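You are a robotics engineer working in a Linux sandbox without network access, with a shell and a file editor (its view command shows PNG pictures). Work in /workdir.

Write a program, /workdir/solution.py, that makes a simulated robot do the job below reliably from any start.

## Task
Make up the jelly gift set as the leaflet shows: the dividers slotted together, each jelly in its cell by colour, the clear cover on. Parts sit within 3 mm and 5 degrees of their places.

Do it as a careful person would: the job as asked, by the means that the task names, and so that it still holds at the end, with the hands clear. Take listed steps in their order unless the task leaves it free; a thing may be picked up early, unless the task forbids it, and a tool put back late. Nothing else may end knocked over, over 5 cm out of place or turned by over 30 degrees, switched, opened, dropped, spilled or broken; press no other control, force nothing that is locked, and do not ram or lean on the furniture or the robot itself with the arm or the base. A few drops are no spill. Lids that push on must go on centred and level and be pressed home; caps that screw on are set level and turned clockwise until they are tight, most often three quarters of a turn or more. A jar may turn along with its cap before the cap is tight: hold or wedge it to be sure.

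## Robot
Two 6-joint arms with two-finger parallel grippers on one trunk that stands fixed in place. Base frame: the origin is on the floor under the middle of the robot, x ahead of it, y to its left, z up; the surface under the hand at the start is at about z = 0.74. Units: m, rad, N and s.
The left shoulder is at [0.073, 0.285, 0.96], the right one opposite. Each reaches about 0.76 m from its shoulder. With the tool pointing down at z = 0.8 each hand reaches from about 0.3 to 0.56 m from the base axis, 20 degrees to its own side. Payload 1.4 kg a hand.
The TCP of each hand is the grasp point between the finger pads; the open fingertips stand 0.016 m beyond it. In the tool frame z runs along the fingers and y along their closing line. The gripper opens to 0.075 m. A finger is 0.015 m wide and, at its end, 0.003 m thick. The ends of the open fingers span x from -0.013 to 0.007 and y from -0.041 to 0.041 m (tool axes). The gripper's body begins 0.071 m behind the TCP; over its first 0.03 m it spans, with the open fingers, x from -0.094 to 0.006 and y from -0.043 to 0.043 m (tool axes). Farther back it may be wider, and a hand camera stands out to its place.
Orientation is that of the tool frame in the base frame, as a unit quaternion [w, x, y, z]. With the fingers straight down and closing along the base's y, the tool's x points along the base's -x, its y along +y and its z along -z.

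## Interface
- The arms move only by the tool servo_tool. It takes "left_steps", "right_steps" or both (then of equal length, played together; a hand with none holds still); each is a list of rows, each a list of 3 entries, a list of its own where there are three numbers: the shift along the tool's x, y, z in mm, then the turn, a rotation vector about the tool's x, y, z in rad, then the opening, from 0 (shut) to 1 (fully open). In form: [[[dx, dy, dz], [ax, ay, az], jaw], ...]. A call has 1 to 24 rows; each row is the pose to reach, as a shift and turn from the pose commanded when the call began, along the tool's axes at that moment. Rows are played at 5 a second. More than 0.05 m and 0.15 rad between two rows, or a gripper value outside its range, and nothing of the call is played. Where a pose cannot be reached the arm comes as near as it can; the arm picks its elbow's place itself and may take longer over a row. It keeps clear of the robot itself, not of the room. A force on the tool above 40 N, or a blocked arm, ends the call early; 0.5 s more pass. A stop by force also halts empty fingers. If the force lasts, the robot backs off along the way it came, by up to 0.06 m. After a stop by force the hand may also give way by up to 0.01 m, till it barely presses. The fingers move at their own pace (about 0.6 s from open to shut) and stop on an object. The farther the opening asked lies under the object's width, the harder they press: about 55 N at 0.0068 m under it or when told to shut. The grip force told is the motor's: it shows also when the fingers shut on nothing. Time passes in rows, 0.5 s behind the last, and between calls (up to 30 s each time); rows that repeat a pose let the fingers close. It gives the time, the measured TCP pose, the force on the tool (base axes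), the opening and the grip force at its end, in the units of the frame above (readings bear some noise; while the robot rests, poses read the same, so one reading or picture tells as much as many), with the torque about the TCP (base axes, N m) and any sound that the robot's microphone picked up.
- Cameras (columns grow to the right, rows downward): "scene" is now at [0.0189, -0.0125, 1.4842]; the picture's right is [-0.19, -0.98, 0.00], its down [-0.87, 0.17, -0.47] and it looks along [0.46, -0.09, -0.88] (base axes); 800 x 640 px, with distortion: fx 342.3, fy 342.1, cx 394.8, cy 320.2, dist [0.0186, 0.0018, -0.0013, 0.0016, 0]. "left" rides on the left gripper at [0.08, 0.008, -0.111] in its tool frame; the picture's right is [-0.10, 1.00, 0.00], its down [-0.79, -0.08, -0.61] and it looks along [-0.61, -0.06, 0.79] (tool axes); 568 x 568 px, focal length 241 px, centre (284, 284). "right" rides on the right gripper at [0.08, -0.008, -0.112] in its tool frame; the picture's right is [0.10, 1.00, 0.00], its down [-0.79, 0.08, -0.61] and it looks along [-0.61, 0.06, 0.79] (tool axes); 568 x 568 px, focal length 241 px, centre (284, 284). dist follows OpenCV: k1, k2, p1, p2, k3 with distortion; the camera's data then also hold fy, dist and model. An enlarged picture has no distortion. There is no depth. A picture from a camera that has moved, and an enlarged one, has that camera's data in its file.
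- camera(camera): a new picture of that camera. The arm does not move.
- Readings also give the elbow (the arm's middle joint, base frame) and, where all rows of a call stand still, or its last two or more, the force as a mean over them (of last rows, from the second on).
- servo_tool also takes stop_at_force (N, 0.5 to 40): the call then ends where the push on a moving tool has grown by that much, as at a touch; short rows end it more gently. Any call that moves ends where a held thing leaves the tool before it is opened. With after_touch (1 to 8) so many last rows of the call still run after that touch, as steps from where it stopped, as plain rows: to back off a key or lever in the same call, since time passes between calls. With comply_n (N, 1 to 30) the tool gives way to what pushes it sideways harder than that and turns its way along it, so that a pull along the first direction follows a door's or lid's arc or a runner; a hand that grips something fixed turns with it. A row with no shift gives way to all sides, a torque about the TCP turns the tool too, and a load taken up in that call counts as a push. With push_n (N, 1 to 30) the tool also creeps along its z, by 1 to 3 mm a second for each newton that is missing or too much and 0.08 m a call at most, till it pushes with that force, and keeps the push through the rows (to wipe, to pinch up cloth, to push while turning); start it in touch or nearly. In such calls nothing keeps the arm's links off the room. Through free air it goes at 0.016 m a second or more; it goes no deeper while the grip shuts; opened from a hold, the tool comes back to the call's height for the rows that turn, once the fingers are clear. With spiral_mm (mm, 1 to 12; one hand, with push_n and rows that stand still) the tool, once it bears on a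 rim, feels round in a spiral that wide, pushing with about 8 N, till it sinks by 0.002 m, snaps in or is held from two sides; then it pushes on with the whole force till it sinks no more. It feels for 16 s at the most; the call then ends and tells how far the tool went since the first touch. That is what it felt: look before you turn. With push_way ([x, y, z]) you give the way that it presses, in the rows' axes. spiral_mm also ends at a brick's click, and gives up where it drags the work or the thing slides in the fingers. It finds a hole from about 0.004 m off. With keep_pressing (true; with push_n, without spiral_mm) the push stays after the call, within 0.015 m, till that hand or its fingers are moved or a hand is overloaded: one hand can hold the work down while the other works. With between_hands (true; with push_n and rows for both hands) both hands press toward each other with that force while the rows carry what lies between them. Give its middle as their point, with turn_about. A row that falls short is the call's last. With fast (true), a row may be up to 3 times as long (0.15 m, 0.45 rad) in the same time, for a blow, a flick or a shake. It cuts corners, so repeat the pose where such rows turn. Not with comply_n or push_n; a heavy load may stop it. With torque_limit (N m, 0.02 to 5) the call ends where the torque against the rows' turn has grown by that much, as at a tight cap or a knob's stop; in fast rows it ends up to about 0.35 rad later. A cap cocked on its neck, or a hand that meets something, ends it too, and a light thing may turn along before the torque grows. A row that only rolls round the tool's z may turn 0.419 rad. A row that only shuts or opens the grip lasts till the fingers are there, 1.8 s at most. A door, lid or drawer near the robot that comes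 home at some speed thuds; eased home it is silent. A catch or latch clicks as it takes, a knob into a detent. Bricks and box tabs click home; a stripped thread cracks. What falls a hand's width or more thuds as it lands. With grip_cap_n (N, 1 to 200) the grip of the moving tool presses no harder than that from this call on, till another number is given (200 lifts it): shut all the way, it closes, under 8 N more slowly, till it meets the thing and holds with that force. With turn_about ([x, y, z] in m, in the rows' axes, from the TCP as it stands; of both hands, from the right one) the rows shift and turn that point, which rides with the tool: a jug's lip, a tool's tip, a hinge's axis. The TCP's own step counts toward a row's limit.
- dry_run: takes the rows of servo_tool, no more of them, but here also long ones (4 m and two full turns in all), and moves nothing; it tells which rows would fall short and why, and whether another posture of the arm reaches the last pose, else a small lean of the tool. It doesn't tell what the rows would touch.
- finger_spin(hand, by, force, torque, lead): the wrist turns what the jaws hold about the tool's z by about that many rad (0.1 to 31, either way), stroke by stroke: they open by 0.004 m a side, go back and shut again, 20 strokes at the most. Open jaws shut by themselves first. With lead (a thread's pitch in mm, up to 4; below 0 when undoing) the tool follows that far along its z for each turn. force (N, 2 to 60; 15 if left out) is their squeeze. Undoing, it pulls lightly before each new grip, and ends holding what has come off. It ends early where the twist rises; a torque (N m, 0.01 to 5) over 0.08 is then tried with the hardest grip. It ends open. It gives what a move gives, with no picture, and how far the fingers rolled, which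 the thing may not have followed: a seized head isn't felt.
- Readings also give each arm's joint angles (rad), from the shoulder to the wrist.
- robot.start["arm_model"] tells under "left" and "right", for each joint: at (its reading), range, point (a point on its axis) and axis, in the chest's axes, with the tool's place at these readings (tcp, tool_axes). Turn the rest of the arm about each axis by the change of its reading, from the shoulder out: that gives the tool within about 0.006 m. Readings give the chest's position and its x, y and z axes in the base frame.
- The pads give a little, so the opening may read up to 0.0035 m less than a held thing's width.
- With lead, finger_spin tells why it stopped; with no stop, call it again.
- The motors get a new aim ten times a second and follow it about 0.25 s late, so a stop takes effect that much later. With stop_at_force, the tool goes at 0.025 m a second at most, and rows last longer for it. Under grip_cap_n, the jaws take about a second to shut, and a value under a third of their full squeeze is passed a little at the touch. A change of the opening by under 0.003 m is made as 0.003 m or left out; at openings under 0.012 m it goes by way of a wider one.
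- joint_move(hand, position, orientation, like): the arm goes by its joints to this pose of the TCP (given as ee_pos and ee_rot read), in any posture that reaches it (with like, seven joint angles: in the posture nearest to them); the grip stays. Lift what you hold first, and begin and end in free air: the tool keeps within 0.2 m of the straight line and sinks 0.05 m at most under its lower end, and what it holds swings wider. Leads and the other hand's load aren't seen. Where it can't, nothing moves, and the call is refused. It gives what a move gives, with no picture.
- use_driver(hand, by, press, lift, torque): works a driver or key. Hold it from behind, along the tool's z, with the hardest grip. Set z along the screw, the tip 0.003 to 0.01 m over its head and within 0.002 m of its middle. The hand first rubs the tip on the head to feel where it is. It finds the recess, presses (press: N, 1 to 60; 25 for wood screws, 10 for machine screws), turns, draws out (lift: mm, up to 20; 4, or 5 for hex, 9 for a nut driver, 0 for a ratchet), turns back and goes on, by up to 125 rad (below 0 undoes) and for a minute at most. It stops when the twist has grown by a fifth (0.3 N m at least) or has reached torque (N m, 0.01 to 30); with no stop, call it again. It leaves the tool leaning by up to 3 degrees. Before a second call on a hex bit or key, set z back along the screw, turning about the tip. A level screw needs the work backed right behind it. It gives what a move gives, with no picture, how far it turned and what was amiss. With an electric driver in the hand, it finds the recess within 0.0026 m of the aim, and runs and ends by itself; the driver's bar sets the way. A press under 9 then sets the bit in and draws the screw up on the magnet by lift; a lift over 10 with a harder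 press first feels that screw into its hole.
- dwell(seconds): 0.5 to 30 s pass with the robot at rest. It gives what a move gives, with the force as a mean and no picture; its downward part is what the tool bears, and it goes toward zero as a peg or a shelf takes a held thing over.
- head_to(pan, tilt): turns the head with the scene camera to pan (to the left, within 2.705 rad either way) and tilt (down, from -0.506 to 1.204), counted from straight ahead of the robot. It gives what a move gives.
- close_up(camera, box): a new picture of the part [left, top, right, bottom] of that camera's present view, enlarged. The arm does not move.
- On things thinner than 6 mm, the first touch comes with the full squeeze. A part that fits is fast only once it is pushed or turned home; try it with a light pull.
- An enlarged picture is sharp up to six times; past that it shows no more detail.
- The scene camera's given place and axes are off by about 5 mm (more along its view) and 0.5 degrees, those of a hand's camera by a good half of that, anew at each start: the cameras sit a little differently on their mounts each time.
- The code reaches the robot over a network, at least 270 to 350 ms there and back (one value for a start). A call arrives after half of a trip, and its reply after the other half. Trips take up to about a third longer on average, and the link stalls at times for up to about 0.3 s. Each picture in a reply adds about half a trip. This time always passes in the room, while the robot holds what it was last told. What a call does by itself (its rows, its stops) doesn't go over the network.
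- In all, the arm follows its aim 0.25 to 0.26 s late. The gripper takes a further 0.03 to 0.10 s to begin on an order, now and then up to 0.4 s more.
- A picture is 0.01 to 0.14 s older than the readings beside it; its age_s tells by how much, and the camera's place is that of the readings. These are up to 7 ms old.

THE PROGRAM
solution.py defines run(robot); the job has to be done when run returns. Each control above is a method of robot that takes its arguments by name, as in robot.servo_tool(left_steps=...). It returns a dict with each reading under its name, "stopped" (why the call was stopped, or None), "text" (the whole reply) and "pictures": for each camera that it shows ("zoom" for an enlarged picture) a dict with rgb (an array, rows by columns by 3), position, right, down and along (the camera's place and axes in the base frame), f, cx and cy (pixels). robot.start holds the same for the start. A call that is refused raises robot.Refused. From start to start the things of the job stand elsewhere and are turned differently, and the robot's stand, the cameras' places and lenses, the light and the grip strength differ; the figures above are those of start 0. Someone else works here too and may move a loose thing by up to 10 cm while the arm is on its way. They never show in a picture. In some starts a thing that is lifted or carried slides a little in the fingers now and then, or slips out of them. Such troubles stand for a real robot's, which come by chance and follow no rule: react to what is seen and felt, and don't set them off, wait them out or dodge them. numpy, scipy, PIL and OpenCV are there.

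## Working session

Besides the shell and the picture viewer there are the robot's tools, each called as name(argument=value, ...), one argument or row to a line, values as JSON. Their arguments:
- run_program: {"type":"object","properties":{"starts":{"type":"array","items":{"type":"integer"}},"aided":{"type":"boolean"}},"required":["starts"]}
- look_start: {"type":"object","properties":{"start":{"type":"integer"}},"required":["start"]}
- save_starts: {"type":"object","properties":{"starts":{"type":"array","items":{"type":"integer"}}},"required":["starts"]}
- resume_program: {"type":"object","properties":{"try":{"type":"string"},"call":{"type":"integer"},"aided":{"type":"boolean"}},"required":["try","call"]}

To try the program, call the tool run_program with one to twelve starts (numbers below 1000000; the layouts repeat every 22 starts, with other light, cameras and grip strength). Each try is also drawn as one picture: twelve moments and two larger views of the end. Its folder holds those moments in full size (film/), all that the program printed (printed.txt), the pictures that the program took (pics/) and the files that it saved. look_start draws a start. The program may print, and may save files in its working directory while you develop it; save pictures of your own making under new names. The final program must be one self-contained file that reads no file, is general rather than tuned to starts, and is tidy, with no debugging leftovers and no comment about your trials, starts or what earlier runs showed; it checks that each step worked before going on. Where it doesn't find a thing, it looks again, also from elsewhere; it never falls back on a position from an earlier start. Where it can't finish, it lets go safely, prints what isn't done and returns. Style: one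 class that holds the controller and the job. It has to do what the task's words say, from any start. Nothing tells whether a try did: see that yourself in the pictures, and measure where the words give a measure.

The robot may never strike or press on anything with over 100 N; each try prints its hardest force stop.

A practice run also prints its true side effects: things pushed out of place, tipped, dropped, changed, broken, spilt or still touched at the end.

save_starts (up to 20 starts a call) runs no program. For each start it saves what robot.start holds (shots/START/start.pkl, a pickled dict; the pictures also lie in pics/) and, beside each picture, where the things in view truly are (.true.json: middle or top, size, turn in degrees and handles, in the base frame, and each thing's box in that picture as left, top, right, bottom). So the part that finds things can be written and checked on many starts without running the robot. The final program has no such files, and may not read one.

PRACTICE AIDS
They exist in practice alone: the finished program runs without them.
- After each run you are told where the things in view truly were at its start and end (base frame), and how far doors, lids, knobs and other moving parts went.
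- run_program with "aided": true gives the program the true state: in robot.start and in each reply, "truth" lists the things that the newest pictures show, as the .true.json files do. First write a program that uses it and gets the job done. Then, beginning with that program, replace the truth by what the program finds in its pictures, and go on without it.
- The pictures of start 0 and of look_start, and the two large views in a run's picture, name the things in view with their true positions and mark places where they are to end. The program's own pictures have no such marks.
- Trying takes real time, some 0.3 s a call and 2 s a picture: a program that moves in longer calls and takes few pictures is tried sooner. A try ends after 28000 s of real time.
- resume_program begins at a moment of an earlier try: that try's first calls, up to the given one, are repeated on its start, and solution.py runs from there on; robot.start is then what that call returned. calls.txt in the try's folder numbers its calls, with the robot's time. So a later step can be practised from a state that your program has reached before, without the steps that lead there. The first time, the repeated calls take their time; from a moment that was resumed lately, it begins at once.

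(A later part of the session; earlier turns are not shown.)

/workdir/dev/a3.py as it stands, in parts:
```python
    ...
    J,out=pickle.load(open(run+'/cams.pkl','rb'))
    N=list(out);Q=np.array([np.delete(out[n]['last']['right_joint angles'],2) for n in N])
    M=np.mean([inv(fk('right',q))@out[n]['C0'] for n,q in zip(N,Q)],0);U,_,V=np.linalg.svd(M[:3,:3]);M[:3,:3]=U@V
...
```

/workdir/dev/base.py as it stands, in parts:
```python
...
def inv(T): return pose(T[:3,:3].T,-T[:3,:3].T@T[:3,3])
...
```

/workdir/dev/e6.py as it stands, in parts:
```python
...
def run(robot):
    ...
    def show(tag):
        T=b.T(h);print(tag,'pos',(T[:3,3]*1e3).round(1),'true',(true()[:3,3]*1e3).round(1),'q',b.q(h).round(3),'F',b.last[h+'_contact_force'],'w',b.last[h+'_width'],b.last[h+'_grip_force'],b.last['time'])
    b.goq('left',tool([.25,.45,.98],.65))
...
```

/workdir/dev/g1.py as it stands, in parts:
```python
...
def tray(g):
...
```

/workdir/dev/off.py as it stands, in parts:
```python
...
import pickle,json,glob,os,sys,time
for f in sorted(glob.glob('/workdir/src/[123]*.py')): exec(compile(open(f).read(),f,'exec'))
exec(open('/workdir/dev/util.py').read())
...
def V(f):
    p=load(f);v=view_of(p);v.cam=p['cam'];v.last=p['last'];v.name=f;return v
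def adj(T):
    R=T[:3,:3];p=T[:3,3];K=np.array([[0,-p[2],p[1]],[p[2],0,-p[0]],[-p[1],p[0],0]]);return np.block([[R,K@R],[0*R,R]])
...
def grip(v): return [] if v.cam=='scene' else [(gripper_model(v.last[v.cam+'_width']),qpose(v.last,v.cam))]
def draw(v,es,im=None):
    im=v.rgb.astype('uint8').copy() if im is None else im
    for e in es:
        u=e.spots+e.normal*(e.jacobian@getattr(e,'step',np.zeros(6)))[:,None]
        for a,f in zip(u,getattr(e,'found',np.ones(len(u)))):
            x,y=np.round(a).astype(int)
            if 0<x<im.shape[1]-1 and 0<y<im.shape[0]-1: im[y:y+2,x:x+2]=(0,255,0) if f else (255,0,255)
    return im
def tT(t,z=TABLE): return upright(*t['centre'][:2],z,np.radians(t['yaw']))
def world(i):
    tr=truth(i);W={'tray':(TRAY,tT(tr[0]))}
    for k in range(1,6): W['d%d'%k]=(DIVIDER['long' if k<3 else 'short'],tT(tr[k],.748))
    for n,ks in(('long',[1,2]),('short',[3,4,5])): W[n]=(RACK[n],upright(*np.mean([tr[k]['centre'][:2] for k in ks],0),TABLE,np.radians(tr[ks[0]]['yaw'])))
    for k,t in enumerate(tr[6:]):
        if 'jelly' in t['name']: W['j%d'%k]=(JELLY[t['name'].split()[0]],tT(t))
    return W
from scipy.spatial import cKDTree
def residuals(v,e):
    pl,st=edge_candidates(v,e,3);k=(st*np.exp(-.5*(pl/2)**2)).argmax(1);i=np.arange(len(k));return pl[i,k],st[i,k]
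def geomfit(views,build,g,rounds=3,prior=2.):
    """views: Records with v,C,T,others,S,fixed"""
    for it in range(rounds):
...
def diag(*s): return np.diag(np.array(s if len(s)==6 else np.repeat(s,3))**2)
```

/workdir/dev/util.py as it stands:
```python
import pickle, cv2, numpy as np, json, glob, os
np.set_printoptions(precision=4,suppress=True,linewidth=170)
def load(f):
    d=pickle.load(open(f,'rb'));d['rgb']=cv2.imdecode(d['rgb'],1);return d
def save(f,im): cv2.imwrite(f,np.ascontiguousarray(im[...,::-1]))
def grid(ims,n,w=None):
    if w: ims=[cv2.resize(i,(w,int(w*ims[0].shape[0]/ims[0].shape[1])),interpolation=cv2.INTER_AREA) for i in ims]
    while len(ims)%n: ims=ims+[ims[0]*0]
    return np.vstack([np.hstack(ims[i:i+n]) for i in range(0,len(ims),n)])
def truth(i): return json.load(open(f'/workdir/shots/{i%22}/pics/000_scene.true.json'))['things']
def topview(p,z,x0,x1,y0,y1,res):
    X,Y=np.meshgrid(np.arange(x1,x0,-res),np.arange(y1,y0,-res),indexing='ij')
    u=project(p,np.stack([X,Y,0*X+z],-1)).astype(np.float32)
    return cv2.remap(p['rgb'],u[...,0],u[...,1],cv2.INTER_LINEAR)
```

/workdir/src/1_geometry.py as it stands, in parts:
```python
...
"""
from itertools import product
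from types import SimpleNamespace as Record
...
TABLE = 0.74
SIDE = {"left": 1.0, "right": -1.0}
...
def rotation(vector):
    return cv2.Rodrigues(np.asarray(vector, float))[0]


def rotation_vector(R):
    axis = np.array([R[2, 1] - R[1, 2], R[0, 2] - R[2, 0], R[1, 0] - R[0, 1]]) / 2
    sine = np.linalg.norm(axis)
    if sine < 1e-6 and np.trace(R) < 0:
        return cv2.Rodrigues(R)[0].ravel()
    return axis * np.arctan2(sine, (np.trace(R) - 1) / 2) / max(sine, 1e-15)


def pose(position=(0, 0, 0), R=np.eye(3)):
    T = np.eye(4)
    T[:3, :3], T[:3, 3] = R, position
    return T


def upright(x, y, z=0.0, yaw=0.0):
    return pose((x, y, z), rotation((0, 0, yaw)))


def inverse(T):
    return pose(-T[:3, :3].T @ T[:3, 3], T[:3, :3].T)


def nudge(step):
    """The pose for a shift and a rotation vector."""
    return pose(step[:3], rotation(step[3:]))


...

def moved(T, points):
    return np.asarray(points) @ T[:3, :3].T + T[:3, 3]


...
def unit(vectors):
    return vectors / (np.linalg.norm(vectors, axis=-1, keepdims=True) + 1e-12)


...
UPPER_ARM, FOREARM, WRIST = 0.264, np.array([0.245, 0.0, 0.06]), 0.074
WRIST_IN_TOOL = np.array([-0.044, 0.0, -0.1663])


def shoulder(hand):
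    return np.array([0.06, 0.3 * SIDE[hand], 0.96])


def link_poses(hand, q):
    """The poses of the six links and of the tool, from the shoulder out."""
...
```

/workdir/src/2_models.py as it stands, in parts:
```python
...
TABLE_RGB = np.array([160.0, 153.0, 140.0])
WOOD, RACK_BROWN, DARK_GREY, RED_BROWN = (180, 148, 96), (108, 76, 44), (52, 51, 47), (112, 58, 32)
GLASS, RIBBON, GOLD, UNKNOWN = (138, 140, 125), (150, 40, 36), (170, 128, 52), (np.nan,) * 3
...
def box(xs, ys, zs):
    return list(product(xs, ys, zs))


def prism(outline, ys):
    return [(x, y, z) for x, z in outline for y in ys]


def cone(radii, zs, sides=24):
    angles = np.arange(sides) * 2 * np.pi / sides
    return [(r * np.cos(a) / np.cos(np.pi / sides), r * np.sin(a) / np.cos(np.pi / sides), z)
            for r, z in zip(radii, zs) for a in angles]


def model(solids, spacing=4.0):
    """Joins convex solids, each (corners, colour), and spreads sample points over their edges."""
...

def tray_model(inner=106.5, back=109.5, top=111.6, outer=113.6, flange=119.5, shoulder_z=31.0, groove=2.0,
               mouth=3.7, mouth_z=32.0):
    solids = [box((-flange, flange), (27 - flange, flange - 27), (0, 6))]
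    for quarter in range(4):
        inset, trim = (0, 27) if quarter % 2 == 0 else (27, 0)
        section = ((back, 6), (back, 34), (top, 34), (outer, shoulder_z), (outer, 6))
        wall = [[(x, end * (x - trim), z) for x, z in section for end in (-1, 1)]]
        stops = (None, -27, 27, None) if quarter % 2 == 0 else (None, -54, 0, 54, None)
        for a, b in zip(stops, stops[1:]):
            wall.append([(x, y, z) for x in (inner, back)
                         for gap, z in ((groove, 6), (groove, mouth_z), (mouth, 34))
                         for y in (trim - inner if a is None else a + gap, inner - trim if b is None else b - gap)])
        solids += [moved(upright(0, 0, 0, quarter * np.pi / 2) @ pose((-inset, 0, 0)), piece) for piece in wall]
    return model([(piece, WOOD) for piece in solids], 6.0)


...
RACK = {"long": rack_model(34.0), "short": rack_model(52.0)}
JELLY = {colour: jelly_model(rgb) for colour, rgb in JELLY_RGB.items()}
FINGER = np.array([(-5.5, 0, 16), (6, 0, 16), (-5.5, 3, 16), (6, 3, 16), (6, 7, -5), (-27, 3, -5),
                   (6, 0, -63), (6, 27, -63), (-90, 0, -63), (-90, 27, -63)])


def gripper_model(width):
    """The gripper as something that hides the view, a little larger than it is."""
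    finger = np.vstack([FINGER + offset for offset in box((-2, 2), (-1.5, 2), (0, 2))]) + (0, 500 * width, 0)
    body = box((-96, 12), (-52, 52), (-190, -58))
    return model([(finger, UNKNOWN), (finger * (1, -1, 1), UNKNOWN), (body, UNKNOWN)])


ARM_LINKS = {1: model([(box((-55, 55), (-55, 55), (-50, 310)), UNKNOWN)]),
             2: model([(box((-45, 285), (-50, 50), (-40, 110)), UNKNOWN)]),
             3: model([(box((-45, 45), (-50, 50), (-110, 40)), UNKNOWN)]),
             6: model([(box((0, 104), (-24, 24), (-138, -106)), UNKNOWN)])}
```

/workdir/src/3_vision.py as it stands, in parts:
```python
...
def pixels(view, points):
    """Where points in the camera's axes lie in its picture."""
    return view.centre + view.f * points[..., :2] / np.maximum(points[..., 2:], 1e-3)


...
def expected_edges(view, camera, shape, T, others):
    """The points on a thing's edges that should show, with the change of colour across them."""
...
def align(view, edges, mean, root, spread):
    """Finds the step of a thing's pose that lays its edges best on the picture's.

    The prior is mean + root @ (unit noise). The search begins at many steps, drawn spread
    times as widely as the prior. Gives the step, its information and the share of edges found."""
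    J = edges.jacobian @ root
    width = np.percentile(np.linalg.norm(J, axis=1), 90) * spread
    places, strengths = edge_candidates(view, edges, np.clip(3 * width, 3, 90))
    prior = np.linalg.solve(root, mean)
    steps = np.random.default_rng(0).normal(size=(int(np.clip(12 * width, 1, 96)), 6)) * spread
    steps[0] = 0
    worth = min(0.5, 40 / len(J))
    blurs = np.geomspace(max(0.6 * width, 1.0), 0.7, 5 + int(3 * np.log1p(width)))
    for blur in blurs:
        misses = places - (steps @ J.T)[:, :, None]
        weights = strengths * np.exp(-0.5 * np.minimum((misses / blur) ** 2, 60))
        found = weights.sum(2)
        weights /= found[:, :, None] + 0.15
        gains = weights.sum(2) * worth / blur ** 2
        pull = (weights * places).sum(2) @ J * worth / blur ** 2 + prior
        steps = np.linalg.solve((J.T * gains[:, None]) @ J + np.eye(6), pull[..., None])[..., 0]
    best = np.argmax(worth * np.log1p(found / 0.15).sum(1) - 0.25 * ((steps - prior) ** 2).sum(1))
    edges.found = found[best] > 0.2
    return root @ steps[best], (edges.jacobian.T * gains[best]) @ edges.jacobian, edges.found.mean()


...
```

```bash
cd /workdir && python3 - <<'EOF'
s=open('src/2_models.py').read()
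a=s.index("WOOD, RACK");b=s.index("PATTERN")
s=s[:a]+'''WOOD, RACK_BROWN, DARK_GREY, RED_BROWN = (182, 156, 112), (108, 82, 54), (58, 55, 50), (110, 66, 42)
GLASS, RIBBON, GOLD, UNKNOWN = (144, 145, 135), (152, 51, 43), (170, 138, 70), (np.nan,) * 3
JELLY_RGB = {"orange": (186, 110, 26), "purple": (91, 57, 115), "green": (74, 148, 53),
             "pink": (201, 146, 156), "yellow": (198, 182, 23), "red": (157, 43, 43)}
'''+s[b:]
a=s.index("def tray_model");b=s.index("FINGER =")
s=s[:a]+'''def tray_model():
    solids = [box((-119.5, 119.5), (-92.5, 92.5), (0, 6))]
    section = ((109.5, 6), (109.5, 34), (111.6, 34), (113.6, 31), (113.6, 6))
    for quarter in range(4):
        inset, trim, grooves = (27, 0, (-54, 0, 54)) if quarter % 2 else (0, 27, (-27, 27))
        wall = [[(x, end * (x - trim), z) for x, z in section for end in (-1, 1)]]
        for a, b in zip((None, *grooves), (*grooves, None)):
            wall.append([(x, y, z) for x in (106.5, 109.5) for gap, z in ((2, 6), (2, 32), (3.7, 34))
                         for y in (trim - 106.5 if a is None else a + gap, 106.5 - trim if b is None else b - gap)])
        solids += [moved(upright(0, 0, 0, quarter * np.pi / 2) @ pose((-inset, 0, 0)), piece) for piece in wall]
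    return model([(piece, WOOD) for piece in solids], 6.0)


def divider_model(half, slots, slots_up, colour):
    outlines = [[(end * x, z) for end in (-1, 1) for x, z in ((half - 2, 0), (half, 2), (half, 14))]]
    for a, b in zip((-half, *np.add(slots, 2)), (*np.subtract(slots, 2), half)):
        outlines.append([(a, 14), (a, 26), (a + 2, 28), (b - 2, 28), (b, 26), (b, 14)])
    return model([(prism([(x, z if slots_up else 28 - z) for x, z in outline], (-1.5, 1.5)), colour)
                  for outline in outlines])


def jelly_model(rgb):
    """The translucent cup has no outline to trust; the lid and its printed ring have."""
    pale = 0.5 * np.array(rgb) + 0.5 * np.array((205, 195, 178))
    return model([(cone((16, 20), (0, 43), 12), UNKNOWN), (cone((22.5, 22.5), (43, 44)), rgb),
                  (cone((13.75, 13.75), (44, 44.02)), pale), (cone((11.75, 11.75), (44.02, 44.04)), rgb)], 5.0)


def cover_model():
    bow = [prism(((0, 51.6), (end * 17.7, 51.6), (end * 23.2, 70.6), (0, 67.6)), (-6.7, 6.7)) for end in (-1, 1)]
    return model([(box((-117.3, 117.3), (-90.2, 90.2), (0, 51.6)), GLASS),
                  (box((-7, 7), (-90.5, 90.5), (0, 51.9)), RIBBON), (bow[0], GOLD), (bow[1], GOLD)], 5.0)


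def fingertips_model():
    """The fully open fingers, of which the tips and the inner edges are matched."""
    tip = [(x, y, z) for xs, ys, z in (((6, -6.6), (0, 2.8), 16), ((6, -16.5), (0, 5.35), 2)) for x in xs for y in ys]
    blade = prism(((6, 2), (-16.5, 2), (-42.7, -35), (6, -35)), (0, 1))
    rest = box((-15, 8), (1, 8), (3,)) + box((-70, 8), (1, 30), (-60,))
    return model([((np.array(piece) + (0, 37.5, 0)) * (1, side, 1), colour) for side in (-1, 1)
                  for piece, colour in ((tip, DARK_GREY), (blade, DARK_GREY), (rest, UNKNOWN))], 1.5)


SHAPES = {"tray": tray_model(), "cover": cover_model(), "fingertips": fingertips_model(),
          "long": divider_model(109, (-54, 0, 54), True, DARK_GREY),
          "short": divider_model(82, (-27, 27), False, RED_BROWN),
          "long rack": model([(box((-60, 60), (-34, 34), (0, 15)), RACK_BROWN)], 6.0),
          "short rack": model([(box((-60, 60), (-52, 52), (0, 15)), RACK_BROWN)], 6.0),
          **{colour: jelly_model(rgb) for colour, rgb in JELLY_RGB.items()}}
'''+s[b:]
s=s.replace('''FINGER = np.array([(-5.5, 0, 16), (6, 0, 16), (-5.5, 3, 16), (6, 3, 16), (6, 7, -5), (-27, 3, -5),
                   (6, 0, -63), (6, 27, -63), (-90, 0, -63), (-90, 27, -63)])''','''FINGER = np.array([(-6.6, 0, 16), (6, 0, 16), (-6.6, 3, 16), (6, 3, 16), (6, 7, -5), (-22, 3, -5),
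                   (6, 0, -63), (6, 27, -63), (-80, 0, -63), (-80, 27, -63)])''')
open('src/2_models.py','w').write(s)
s=open('src/1_geometry.py').read()
s=s.replace('''def moved(T''','''def adjoint(T):
    """Carries a small step from the axes of pose T over to the axes that T is given in."""
    A = np.zeros((6, 6))
    A[:3, :3] = A[3:, 3:] = T[:3, :3]
    A[:3, 3:] = np.cross(T[:3, 3], T[:3, :3].T).T
    return A


def moved(T''')
s=s.replace('''WRIST_IN_TOOL = np.array([-0.044, 0.0, -0.1663])
''','''WRIST_IN_TOOL = np.array([-0.044, 0.0, -0.1663])
JOINT_AXES = (2, 1, 1, 1, 0, 2)
CAMERA_MOUNT = {"left": nudge((0.0799, 0.0080, -0.1112, -0.4957, -0.5480, 1.6022)),
                "right": nudge((0.0798, -0.0077, -0.1121, -0.5335, -0.4833, 1.4152))}
''')
open('src/1_geometry.py','w').write(s)
s=open('src/3_vision.py').read()
s=s.replace('''times as widely as the prior. Gives the step, its information and the share of edges found."""''','''times as widely as the prior. Gives what the picture says of the step in information form."""''')
s=s.replace('''    edges.found = found[best] > 0.2
    return root @ steps[best], (edges.jacobian.T * gains[best]) @ edges.jacobian, edges.found.mean()''','''    return Record(information=(edges.jacobian.T * gains[best]) @ edges.jacobian, found=found[best] > 0.2,
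                  pull=np.linalg.solve(root.T, pull[best] - prior), width=width)''')
open('src/3_vision.py','w').write(s)
EOF
cat > src/5_filter.py <<'EOF'
# ---------------------------------------------------------------- the controller and the job

SCENE_ERROR = np.array([0.005, 0.005, 0.008, 0.009, 0.009, 0.009])
MOUNT_ERROR = np.array([0.003, 0.003, 0.003, 0.005, 0.005, 0.005])
SHOULDER_ERROR = np.array([0.002, 0.002, 0.002, 0.005, 0.005, 0.005])
LINK_ERROR = np.array([0.0007, 0.0007, 0.0007, 0.003, 0.003, 0.003])
JOINT_OFFSET = np.array([0.015, 0.015, 0.02, 0.035, 0.035, 0.035])
JOINT_PLAY = np.array([0.0015, 0.0005, 0.0005, 0.001, 0.0015, 0.0015])
JOINT_SAG = np.array([0.0, 0.015, 0.015, 0.015, 0.015, 0.0])
PLAY_TRAVEL = 0.02
SUPPORT = 0.45


def flat(shift, turn):
    """The uncertainty of a thing that stands on something level."""
    return np.array([shift, shift, 1e-4, 3e-4, 3e-4, turn])


class GiftSet:
    """Drives the robot and does the job."""

    def __init__(self, robot):
        self.robot = robot
        self.mean, self.covariance = np.zeros(0), np.zeros((0, 0))
        self.scene_states = self.new_states(SCENE_ERROR)
        self.arms = {hand: self.new_arm(hand) for hand in SIDE}
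        self.things = []
        self.note(robot.start)

    # ------------------------------------------------------------ the filter

    def new_states(self, sigmas):
        states = len(self.mean) + np.arange(len(sigmas))
        self.mean, self.covariance = np.pad(self.mean, (0, len(states))), np.pad(self.covariance, (0, len(states)))
        self.covariance[states, states] = np.square(sigmas)
        return states

    def new_arm(self, hand):
        """An arm whose links, joints and camera all lie a little off from what is read."""
        links = [self.new_states(np.r_[LINK_ERROR, offset, play, sag])
                 for offset, play, sag in zip(JOINT_OFFSET, JOINT_PLAY, JOINT_SAG)]
        return Record(hand=hand, kind="arm", q=np.zeros(6), jaw=1.0, held=None, links=links,
                      play=np.array(links)[:, 7], base=self.new_states(SHOULDER_ERROR),
                      mount=self.new_states(MOUNT_ERROR))

    def new_thing(self, kind, T, sigmas, parent=None):
        return Record(kind=kind, shape=SHAPES[kind], parent=parent, T=T, states=self.new_states(sigmas))

    def restate(self, thing, T, sigmas, parent=None):
        """Forgets where a thing was: it is now at about T, and rides on the parent."""
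        thing.parent, thing.T = parent, inverse(self.where(parent)) @ T
        self.mean[thing.states] = self.covariance[thing.states] = self.covariance[:, thing.states] = 0
        self.covariance[thing.states, thing.states] = np.square(sigmas)

    def loosen(self, thing, sigmas):
        self.covariance[thing.states, thing.states] += np.square(sigmas)

    def note(self, reply):
        """Takes in the readings of a reply. A joint that has moved lies anew in its play."""
        for hand, arm in self.arms.items():
            if hand + "_ee_pos" not in reply:
                continue
            q = np.delete(reply[hand + "_joint angles"], 2)
            kept = np.exp(-abs(q - arm.q) / PLAY_TRAVEL)
            self.mean[arm.play] *= kept
            self.covariance[arm.play] *= kept[:, None]
            self.covariance[:, arm.play] *= kept
            self.covariance[arm.play, arm.play] += (1 - kept ** 2) * JOINT_PLAY ** 2
            w, *xyz = reply[hand + "_ee_rot"]
            turn = unit(np.array(xyz)) * 2 * np.arctan2(np.linalg.norm(xyz), w)
            arm.q, arm.read = q, pose(reply[hand + "_ee_pos"], rotation(turn))
            arm.width, arm.force = reply[hand + "_width"], np.array(reply[hand + "_contact_force"])

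    def arm_chain(self, arm, q):
        """The steps from the base to the tool, each (pose, states, how the states nudge it)."""
        links = [pose(shoulder(arm.hand)), *link_poses(arm.hand, q)]
        chain = [(links[0], arm.base, np.eye(6))]
        for k, axis in enumerate(JOINT_AXES):
            lever = np.cross(links[k + 1][:3, axis], links[-1][:3, 3] - links[k + 1][:3, 3])[2]
            effect = np.c_[np.eye(6), np.outer(np.eye(6)[3 + axis], (1, 1, lever))]
            chain.append((inverse(links[k]) @ links[k + 1], arm.links[k], effect))
        return chain + [(inverse(links[-2]) @ links[-1], [], np.zeros((6, 0)))]

    def chain(self, thing):
        if thing is None:
            return []
        if thing.kind == "arm":
            rest = inverse(link_poses(thing.hand, thing.q)[-1]) @ thing.read
            return self.arm_chain(thing, thing.q) + [(rest, [], np.zeros((6, 0)))]
        return self.chain(thing.parent) + [(thing.T, thing.states, np.eye(6))]

    @staticmethod
    def follow(chain, x):
        """The pose at a chain's end for the state x, and how a change of x steps it."""
        T, H = np.eye(4), np.zeros((6, len(x)))
        for fixed, states, effect in chain:
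            link = fixed @ nudge(effect @ x[states])
            T, H = T @ link, adjoint(inverse(link)) @ H
            H[:, states] += effect
        return T, H

    def where(self, thing):
        return self.follow(self.chain(thing), self.mean)[0]

    def eye(self, view):
        return self.follow(view.chain, self.mean)[0]

    def screens(self, view, thing):
        """What may hide a thing or lie behind it in a view."""
        bodies = [(other.shape, self.where(other)) for other in self.things if other is not thing]
        if thing.kind == "fingertips":
            return bodies
        for arm in self.arms.values():
            links = link_poses(arm.hand, arm.q)[:-1] + [self.where(arm)]
            bodies.append((gripper_model(round(arm.width, 3)), links[-1]))
            if view.arm is not arm:
                bodies += [(shape, links[k]) for k, shape in ARM_LINKS.items()]
        return bodies

    def observe(self, view, thing, support=SUPPORT):
        """Matches a thing in a view, and learns from it if enough of its edges are there.

        Gives the share of the edges that was found, or None if the view doesn't show the thing."""
        chain, others = self.chain(thing), self.screens(view, thing)
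        floor = np.diag(np.repeat((1e-4, 1e-4 / thing.shape.radius), 3) ** 2)
        x, spread = self.mean, 1.0
        while True:
            (camera, Hc), (T, H) = self.follow(view.chain, x), self.follow(chain, x)
            H = H - adjoint(inverse(T) @ camera) @ Hc
            cross = self.covariance @ H.T
            S, mean = H @ cross + 1e-12 * np.eye(6), H @ (self.mean - x)
            edges = expected_edges(view, camera, thing.shape, T, others)
            if len(edges.spots) < 20:
                return None
            match = align(view, edges, mean, np.linalg.cholesky(S), spread)
            soften = np.linalg.inv(np.eye(6) + match.information @ floor)
            information = soften @ match.information
            gain = cross @ np.linalg.inv(np.eye(6) + information @ S)
            x = self.mean + gain @ (soften @ match.pull - information @ mean)
            if match.width < 1:
                break
            spread *= max(0.2, 0.5 / match.width)
        if match.found.mean() >= support:
            covariance = self.covariance - gain @ information @ cross.T
            self.mean, self.covariance = x, (covariance + covariance.T) / 2
        return match.found.mean()

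    def attach(self, view, camera):
        """Ties a view to its camera. A hand's picture also tells the hand's place most exactly."""
        view.arm = self.arms.get(camera)
        view.chain = [(view.stated, self.scene_states, np.eye(6))]
        if view.arm:
            view.arm.read = view.stated @ inverse(CAMERA_MOUNT[camera])
            view.chain = self.chain(view.arm) + [(CAMERA_MOUNT[camera], view.arm.mount, np.eye(6))]
        return view

EOF
sed -i 's/^from itertools import product/from functools import cache\nfrom itertools import product/' src/1_geometry.py; sed -i 's/^def gripper_model/@cache\ndef gripper_model/' src/2_models.py
python3 - <<'EOF'
s=open('/workdir/dev/off.py').read()
s=s.replace("src/[123]*.py","src/[1-9]*.py")
a=s.index("def adj(");b=s.index("def tT(")
s=s[:a]+'''def draw(v,es,im=None):
    im=v.rgb.astype('uint8').copy() if im is None else im
    for e,m in es:
        for a,f in zip(e.spots,m.found):
            x,y=np.round(a).astype(int)
            if 0<x<im.shape[1]-1 and 0<y<im.shape[0]-1: im[y:y+2,x:x+2]=(0,255,0) if f else (255,0,255)
    return im
_align=align;LAST=[None]
def align(v,e,*a):
    m=_align(v,e,*a);LAST[0]=(e,m);return m
def tT(t,z=TABLE): return upright(*t['centre'][:2],z,np.radians(t['yaw']))
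def true_things(i):
    tr=truth(i);W=[('tray',tT(tr[0]))]
    for k in range(1,6): W.append(('long' if k<3 else 'short',tT(tr[k],.748)))
    for n,ks in(('long',[1,2]),('short',[3,4,5])): W.append((n+' rack',upright(*np.mean([tr[k]['centre'][:2] for k in ks],0),TABLE,np.radians(tr[ks[0]]['yaw']))))
    for k,t in enumerate(tr[6:]):
        if 'jelly' in t['name']: W.append((t['name'].split()[0],tT(t)))
    return W
def feed(job,f):
    v=V(f);job.note(v.last);return job.attach(v,v.cam)
'''
open('/workdir/dev/off_old.py','w').write(open('/workdir/dev/off.py').read());open('/workdir/dev/off.py','w').write(s)
EOF
ls runs/005_start0 runs/005_start9 | tr '\n' ' '
```

```text
runs/005_start0: R00.pk R01.pk R02.pk R03.pk R04.pk R05.pk R06.pk R07.pk R08.pk R09.pk R10.pk R11.pk R12.pk R13.pk R14.pk R15.pk R16.pk R17.pk R18.pk R19.pk R20.pk R21.pk R22.pk R23.pk R24.pk R25.pk R26.pk R27.pk R28.pk R29.pk R30.pk R31.pk R32.pk R33.pk R34.pk R35.pk S09_0.pk S09_1.pk S09_2.pk S09_3.pk S09_4.pk S09_5.pk S09_6.pk S09_7.pk S18_0.pk S18_1.pk S18_2.pk S18_3.pk S18_4.pk S18_5.pk S18_6.pk S18_7.pk S27_0.pk S27_1.pk S27_2.pk S27_3.pk S27_4.pk S27_5.pk S27_6.pk S27_7.pk S36_0.pk S36_1.pk S36_2.pk S36_3.pk S36_4.pk S36_5.pk S36_6.pk S36_7.pk calls.txt cams.pkl film film.png l.pk log.pkl pics printed.txt r.pk s.pk solution.py  runs/005_start9: R00.pk R01.pk R02.pk R03.pk R04.pk R05.pk R06.pk R07.pk R08.pk R09.pk R10.pk R11.pk R12.pk R13.pk R14.pk R15.pk R16.pk R17.pk R18.pk R19.pk R20.pk R21.pk R22.pk R23.pk R24.pk R25.pk R26.pk R27.pk R28.pk R29.pk R30.pk R31.pk R32.pk R33.pk R34.pk R35.pk S09_0.pk S09_1.pk S09_2.pk S09_3.pk S09_4.pk S09_5.pk S09_6.pk S09_7.pk S18_0.pk S18_1.pk S18_2.pk S18_3.pk S18_4.pk S18_5.pk S18_6.pk S18_7.pk S27_0.pk S27_1.pk S27_2.pk S27_3.pk S27_4.pk S27_5.pk S27_6.pk S27_7.pk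 S36_0.pk S36_1.pk S36_2.pk S36_3.pk S36_4.pk S36_5.pk S36_6.pk S36_7.pk calls.txt cams.pkl film film.png l.pk log.pkl pics printed.txt r.pk s.pk solution.py 
```

```bash
cd /workdir && cat > dev/f1.py <<'EOF'
exec(open('dev/off.py').read())
for st in(0,9):
    run=f'runs/005_start{st}';job=GiftSet(Record(start=load(run+'/l.pk')['last']))
    job.things=[job.new_thing(k,T,flat(.002,.015 if k not in JELLY_RGB else 1e-3)) for k,T in true_things(st)]
    t=time.time()
    for n in 'lr':
        v=feed(job,f'{run}/{n}.pk');print([None if q is None else round(float(q),2) for q in [job.observe(v,th) for th in job.things]])
    print('scene',job.mean[:6]*1e3,np.sqrt(np.diag(job.covariance))[:6]*1e3,time.time()-t)
    arm=job.arms['right'];out=[];E=[]
    for f in sorted(glob.glob(run+'/[RS]*.pk')):
        t=time.time();v=feed(job,f);A,H=job.follow(job.chain(arm),job.mean);C0=job.eye(v)
        qs=[job.observe(v,th) for th in sorted(job.things,key=lambda th:np.linalg.norm(job.where(th)[:3,3]-A[:3,3])-2*th.shape.radius)]
        qs=[q for q in qs if q is not None];B=job.where(arm);d=np.r_[(B-A)[:3,3]*1e3,np.degrees(rotation_vector(B[:3,:3]@A[:3,:3].T))]
        E.append(d)
        if len(E)<10: print(os.path.basename(f),d.round(2),len(qs),np.round([min(qs),np.median(qs)],2),'%.1fs'%(time.time()-t))
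        out.append(dict(f=f,C=job.eye(v),stated=v.stated,q=arm.q,n=sum(q>.45 for q in qs)))
    E=np.array(E);print('R',E[6:36].std(0),'S',E[36:].std(0))
    for l in arm.links: print((job.mean[l]*1e3).round(1))
    print((job.mean[arm.base]*1e3).round(1),(job.mean[arm.mount]*1e3).round(1),(job.mean[:6]*1e3).round(1))
    print([((job.where(th)-th.T)[:2,3]*1e3).round(1).tolist() for th in job.things])
EOF
time python3 dev/f1.py
```

```text
[0.71, 0.93, 0.97, 0.71, 0.88, 0.94, 0.9, 0.89, None, None, 0.94, None, None, 0.94, None, None, None, None]
[0.68, 0.96, 0.97, None, None, None, 0.85, None, 1.0, 0.94, 0.94, 0.97, 1.0, 0.93, 0.94, 1.0, 0.96, 0.96]
scene [ 6.2896 -9.1105  7.0082  0.4055 -7.6208 -2.4515] [1.7557 1.4742 0.6069 1.7354 1.9391 1.4851] 0.4959244728088379
R00.pk [-2.42 -6.17 -4.87 -0.89  1.1  -0.96] 7 [0.71 0.95] 0.3s
R01.pk [ 4.22  1.21  1.1   0.38 -0.55 -0.22] 8 [0.82 1.  ] 0.1s
R02.pk [-0.22  0.83  2.2   0.3   0.13 -0.19] 13 [0.52 0.72] 0.2s
R03.pk [-0.36 -0.21 -0.25  0.01  0.09 -0.02] 9 [0.66 0.93] 0.1s
R04.pk [-0.18  0.07 -0.13  0.09 -0.04 -0.03] 8 [0.55 0.92] 0.1s
R05.pk [-0.77  1.07  0.21 -0.07  0.03  0.22] 7 [0.48 0.95] 0.1s
R06.pk [-0.17  0.66  0.05  0.03 -0.02  0.05] 11 [0.56 0.93] 0.1s
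R07.pk [ 0.81 -1.51 -0.46 -0.15 -0.1  -0.06] 10 [0.38 0.92] 0.1s
R08.pk [ 0.14  0.57 -0.09  0.11 -0.1   0.06] 10 [0.44 0.92] 0.1s
R [0.2828 0.6491 0.2442 0.0574 0.0364 0.1044] S [0.2327 0.4597 0.1017 0.0166 0.0196 0.0766]
[-1.  -0.1 -0.7 -0.1  0.4 -0.  -0.9  2.2  0. ]
[  0.   -0.1   0.2  -0.5   0.1  -1.2   3.1   0.1 -14.5]
[ 0.1 -0.1  0.1  0.8 -0.1 -0.1 -2.3 -0.5  9.2]
[  0.   -0.1   0.3  -0.1   0.2  -0.7  24.9  -0.8 -19.3]
[  0.   -0.4  -0.1   0.   -1.6  -0.1   5.5  -0.  -20. ]
[ -0.1   0.1  -0.    0.2   0.7  -0.1 -17.2   0.5   0. ]
[  3.5  -1.1  -5.5  -1.  -12.5  -0.2] [ 1.  -2.2 -1.   2.7  0.5  0.4] [ 4.1 -8.8  6.   0.5 -5.2 -2.2]
[[0.3, -0.2], [0.0, 0.0], [-0.3, -0.2], [-0.2, 1.1], [-0.3, 0.6], [-0.2, 0.5], [-0.0, 0.3], [-0.1, 1.1], [-0.0, -0.1], [-0.4, 0.2], [-0.3, 0.1], [-0.2, 0.1], [-0.1, -0.8], [0.2, -0.4], [-1.0, -0.3], [-0.7, 0.0], [-0.6, 0.3], [-0.6, -0.2]]
[0.66, 0.89, 0.88, 0.45, 0.69, 0.9, 0.85, 0.83, None, None, None, None, None, None, None, None, None, None]
[0.66, 0.84, 0.92, None, None, None, 0.84, None, 0.96, 0.94, 0.93, 0.94, 0.99, 0.93, 0.93, 0.98, 0.94, 0.94]
scene [ 4.4514 -0.0509 -3.6286 -1.9901  0.6925  3.4642] [1.836  1.5663 0.6884 1.7759 1.8686 1.4268] 0.4424870014190674
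R00.pk [-0.52  0.39  1.13 -0.54 -1.28  0.16] 6 [0.52 0.78] 0.2s
R01.pk [-0.25  0.98  2.13  0.35 -0.32  0.11] 7 [0.57 0.94] 0.1s
R02.pk [-0.25 -1.21 -3.99  0.38  0.27 -0.32] 12 [0.38 0.73] 0.2s
R03.pk [-0.12 -1.06  0.35 -0.17 -0.03 -0.11] 11 [0.28 0.72] 0.1s
R04.pk [-0.1   0.18  0.11  0.09 -0.03 -0.02] 10 [0.52 0.9 ] 0.1s
R05.pk [-0.6   1.2   0.28 -0.11 -0.03  0.23] 9 [0.31 0.53] 0.1s
R06.pk [ 0.18  0.12  0.14 -0.03 -0.06 -0.02] 11 [0.27 0.74] 0.1s
R07.pk [ 1.08 -0.93  0.25 -0.1  -0.16 -0.12] 8 [0.58 0.79] 0.1s
R08.pk [-0.1   0.32 -0.23  0.13 -0.11  0.02] 11 [0.31 0.94] 0.1s
R [0.2587 0.6319 0.1865 0.0552 0.0408 0.1092] S [0.2186 0.4101 0.0895 0.0178 0.0218 0.063 ]
[-1.  -0.1 -0.5  1.3  0.6  0.2  4.8  1.7  0. ]
[  0.1  -0.1  -0.1  -0.4   0.4  -1.1   9.7   0.  -15. ]
[ 0.3 -0.1  0.   1.5  0.1 -1.   2.9 -0.1  9.4]
[ -0.1  -0.1   0.5  -0.2  -0.1   0.4 -10.2  -0.2  -3.7]
[ -0.1   0.2   0.2  -0.1  -3.7   0.  -14.4   0.  -19.7]
[-0.   0.1  0.2  0.1 -0.8 -0.  -1.4 -0.4  0. ]
[ -2.7   0.2  -3.9   1.4 -18.5   0.7] [ 1.9  0.8 -4.5 -2.7  0.8 -2.5] [ 5.8  0.9 -4.4 -0.7 -0.9  3.7]
[[0.5, -0.3], [0.0, -0.6], [0.5, 0.3], [-0.4, 0.2], [0.2, 1.0], [0.6, 0.7], [0.1, 0.0], [-0.2, 0.7], [0.3, -0.1], [0.1, -0.7], [-0.2, -0.2], [0.6, 0.4], [0.2, 0.1], [-0.3, -0.1], [-0.3, 0.4], [0.8, -0.5], [-0.0, -0.4], [0.7, -0.2]]
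real	0m17.310s
user	0m29.011s
sys	0m0.088s
```

```bash
cd /workdir && cat > dev/f2.py <<'EOF'
exec(open('dev/off.py').read())
JOINT_PLAY[:]=[.002,.001,.001,.002,.002,.002];PLAY_TRAVEL=1e-5
for st in(0,9):
    run=f'runs/005_start{st}';job=GiftSet(Record(start=load(run+'/l.pk')['last']))
    job.things=[job.new_thing(k,T,flat(.002,.015 if k not in JELLY_RGB else 1e-3)) for k,T in true_things(st)]
    for n in 'lr':
        v=feed(job,f'{run}/{n}.pk');[job.observe(v,th) for th in job.things]
    arm=job.arms['right'];P=[];Q=[];F=[]
    for f in sorted(glob.glob(run+'/[RS]*.pk')):
        arm.q=arm.q+1e-3*1.01;q0=arm.q-1.01e-3;v=feed(job,f);A=job.where(arm)
        qs=[job.observe(v,th) for th in sorted(job.things,key=lambda th:np.linalg.norm(job.where(th)[:3,3]-A[:3,3])-2*th.shape.radius)]
        P.append(job.mean[arm.play]*1e3);Q.append((arm.q-q0)*1e3);F.append(arm.force)
    P=np.array(P);Q=np.array(Q)
    print(P[8:].std(0));print([np.corrcoef(P[8:36,j],np.sign(Q[8:36,j]))[0,1].round(2) for j in range(6)])
    print(np.c_[Q[10:,0],P[10:,0]].round(1).tolist())
EOF
time python3 dev/f2.py
```

```text
[1.3134 0.3533 0.191  0.7581 0.5892 0.6781]
[np.float64(0.1), np.float64(-0.29), np.float64(0.22), np.float64(0.09), np.float64(0.43), np.float64(0.09)]
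[[399.0, 1.2], [147.0, 0.8], [-335.0, 0.9], [522.0, -0.9], [-719.0, -0.8], [14.0, 0.2], [255.0, 0.4], [205.0, -1.2], [-582.0, 0.2], [357.0, 0.7], [339.0, 1.8], [-660.0, -0.9], [475.0, -0.3], [-11.0, 2.6], [-5.0, -1.0], [-241.0, -0.7], [613.0, -0.2], [-354.0, 1.7], [-210.0, -1.5], [-237.0, 2.0], [834.0, 0.6], [-651.0, -0.2], [100.0, -1.8], [623.0, 1.3], [-922.0, -1.1], [854.0, 1.7], [-971.0, -0.6], [-3.0, 2.4], [0.0, 1.6], [0.0, 1.4], [3.0, -0.9], [4.0, -1.8], [-4.0, -0.3], [-2.0, 1.3], [651.0, -1.4], [-3.0, 1.7], [2.0, -0.1], [1.0, -2.0], [2.0, -1.8], [2.0, -1.7], [0.0, -1.0], [0.0, -1.6], [281.0, 0.3], [-2.0, 1.5], [0.0, 0.9], [0.0, 1.3], [2.0, -0.2], [3.0, -2.2], [-3.0, -0.5], [0.0, 0.8], [37.0, 2.0], [0.0, 1.9], [0.0, 2.1], [0.0, 2.1], [0.0, 1.2], [1.0, 0.5], [-3.0, 2.0], [0.0, 1.8]]
[1.2098 0.3457 0.1894 0.4314 0.684  0.511 ]
[np.float64(-0.03), np.float64(-0.56), np.float64(0.58), np.float64(0.09), np.float64(0.36), np.float64(0.23)]
[[402.0, 0.9], [146.0, -1.0], [-331.0, 1.5], [515.0, 1.5], [-707.0, -1.0], [5.0, -0.7], [257.0, -1.0], [204.0, -1.3], [-587.0, 0.2], [369.0, 2.8], [329.0, 2.1], [-656.0, -0.2], [475.0, -0.6], [-9.0, 1.4], [-3.0, -0.5], [-243.0, 1.3], [599.0, 0.8], [-341.0, 1.9], [-218.0, -1.7], [-228.0, 1.7], [827.0, 0.4], [-641.0, 1.9], [91.0, -1.6], [630.0, 1.3], [-927.0, -1.3], [856.0, -0.1], [-973.0, -1.0], [-1.0, 1.0], [1.0, -0.4], [2.0, -0.9], [2.0, -1.2], [3.0, -1.2], [0.0, -1.0], [-1.0, 1.2], [642.0, -0.2], [-2.0, 1.1], [2.0, 0.2], [3.0, -1.7], [0.0, -1.8], [2.0, -1.4], [0.0, -0.2], [-2.0, 0.9], [271.0, 1.6], [2.0, 0.7], [0.0, 0.6], [0.0, 0.1], [1.0, -1.5], [2.0, -1.8], [0.0, 0.0], [-2.0, 1.2], [48.0, 0.6], [1.0, 0.9], [-1.0, 1.3], [0.0, 1.6], [1.0, -0.5], [2.0, -1.6], [-2.0, -0.6], [-1.0, 1.9]]
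real	0m20.151s
user	0m33.147s
sys	0m0.096s
```

```bash
cd /workdir && python3 - <<'EOF'
s=open('src/5_filter.py').read()
s=s.replace("[0.0015, 0.0005, 0.0005, 0.001, 0.0015, 0.0015]","[0.0014, 0.0005, 0.0004, 0.0008, 0.0008, 0.0008]").replace("PLAY_TRAVEL = 0.02\n","").replace("kept = np.exp(-abs(q - arm.q) / PLAY_TRAVEL)","kept = 0.9 * np.exp(-abs(q - arm.q) / 0.003)")
open('src/5_filter.py','w').write(s)
EOF
cat > dev/d1.py <<'EOF'
exec(open('dev/off.py').read())
cams=pickle.load(open('dev/traycams.pkl','rb'))
X,Y=np.meshgrid(np.arange(.15,.95,.002),np.arange(-.72,.6,.002),indexing='ij');ims=[]
for i in range(0,22,2):
    C=cams[f'sv/{i}/tray.pk'];top=np.zeros(X.shape+(3,),'float32');bh=np.zeros(X.shape,'float32')
    for n in 'lr':
        v=V(f'sv/{i}/{n}.pk');u=pixels(v,moved(inverse(C),np.stack([X,Y,0*X+.74],-1))).astype('float32');ok=((u>0)&(u<v.size-1)).all(2)
        top[ok]=cv2.remap(v.rgb,u,None,1)[ok]
        g=np.log(cv2.GaussianBlur(v.rgb.mean(2),(0,0),.6)+10);b=cv2.morphologyEx(g,cv2.MORPH_BLACKHAT,np.ones((5,5)));b=cv2.dilate(b,np.ones((3,3)))
        bh[ok]=cv2.remap(b,u,None,1)[ok]
    top[bh>.06]=(255,0,255)
    ims.append(top[::-1,::-1].astype('uint8'))
save('v/a.png',grid(ims,3))
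EOF
rm -f v/a.png; python3 dev/d1.py
```

```text
(no output)
```

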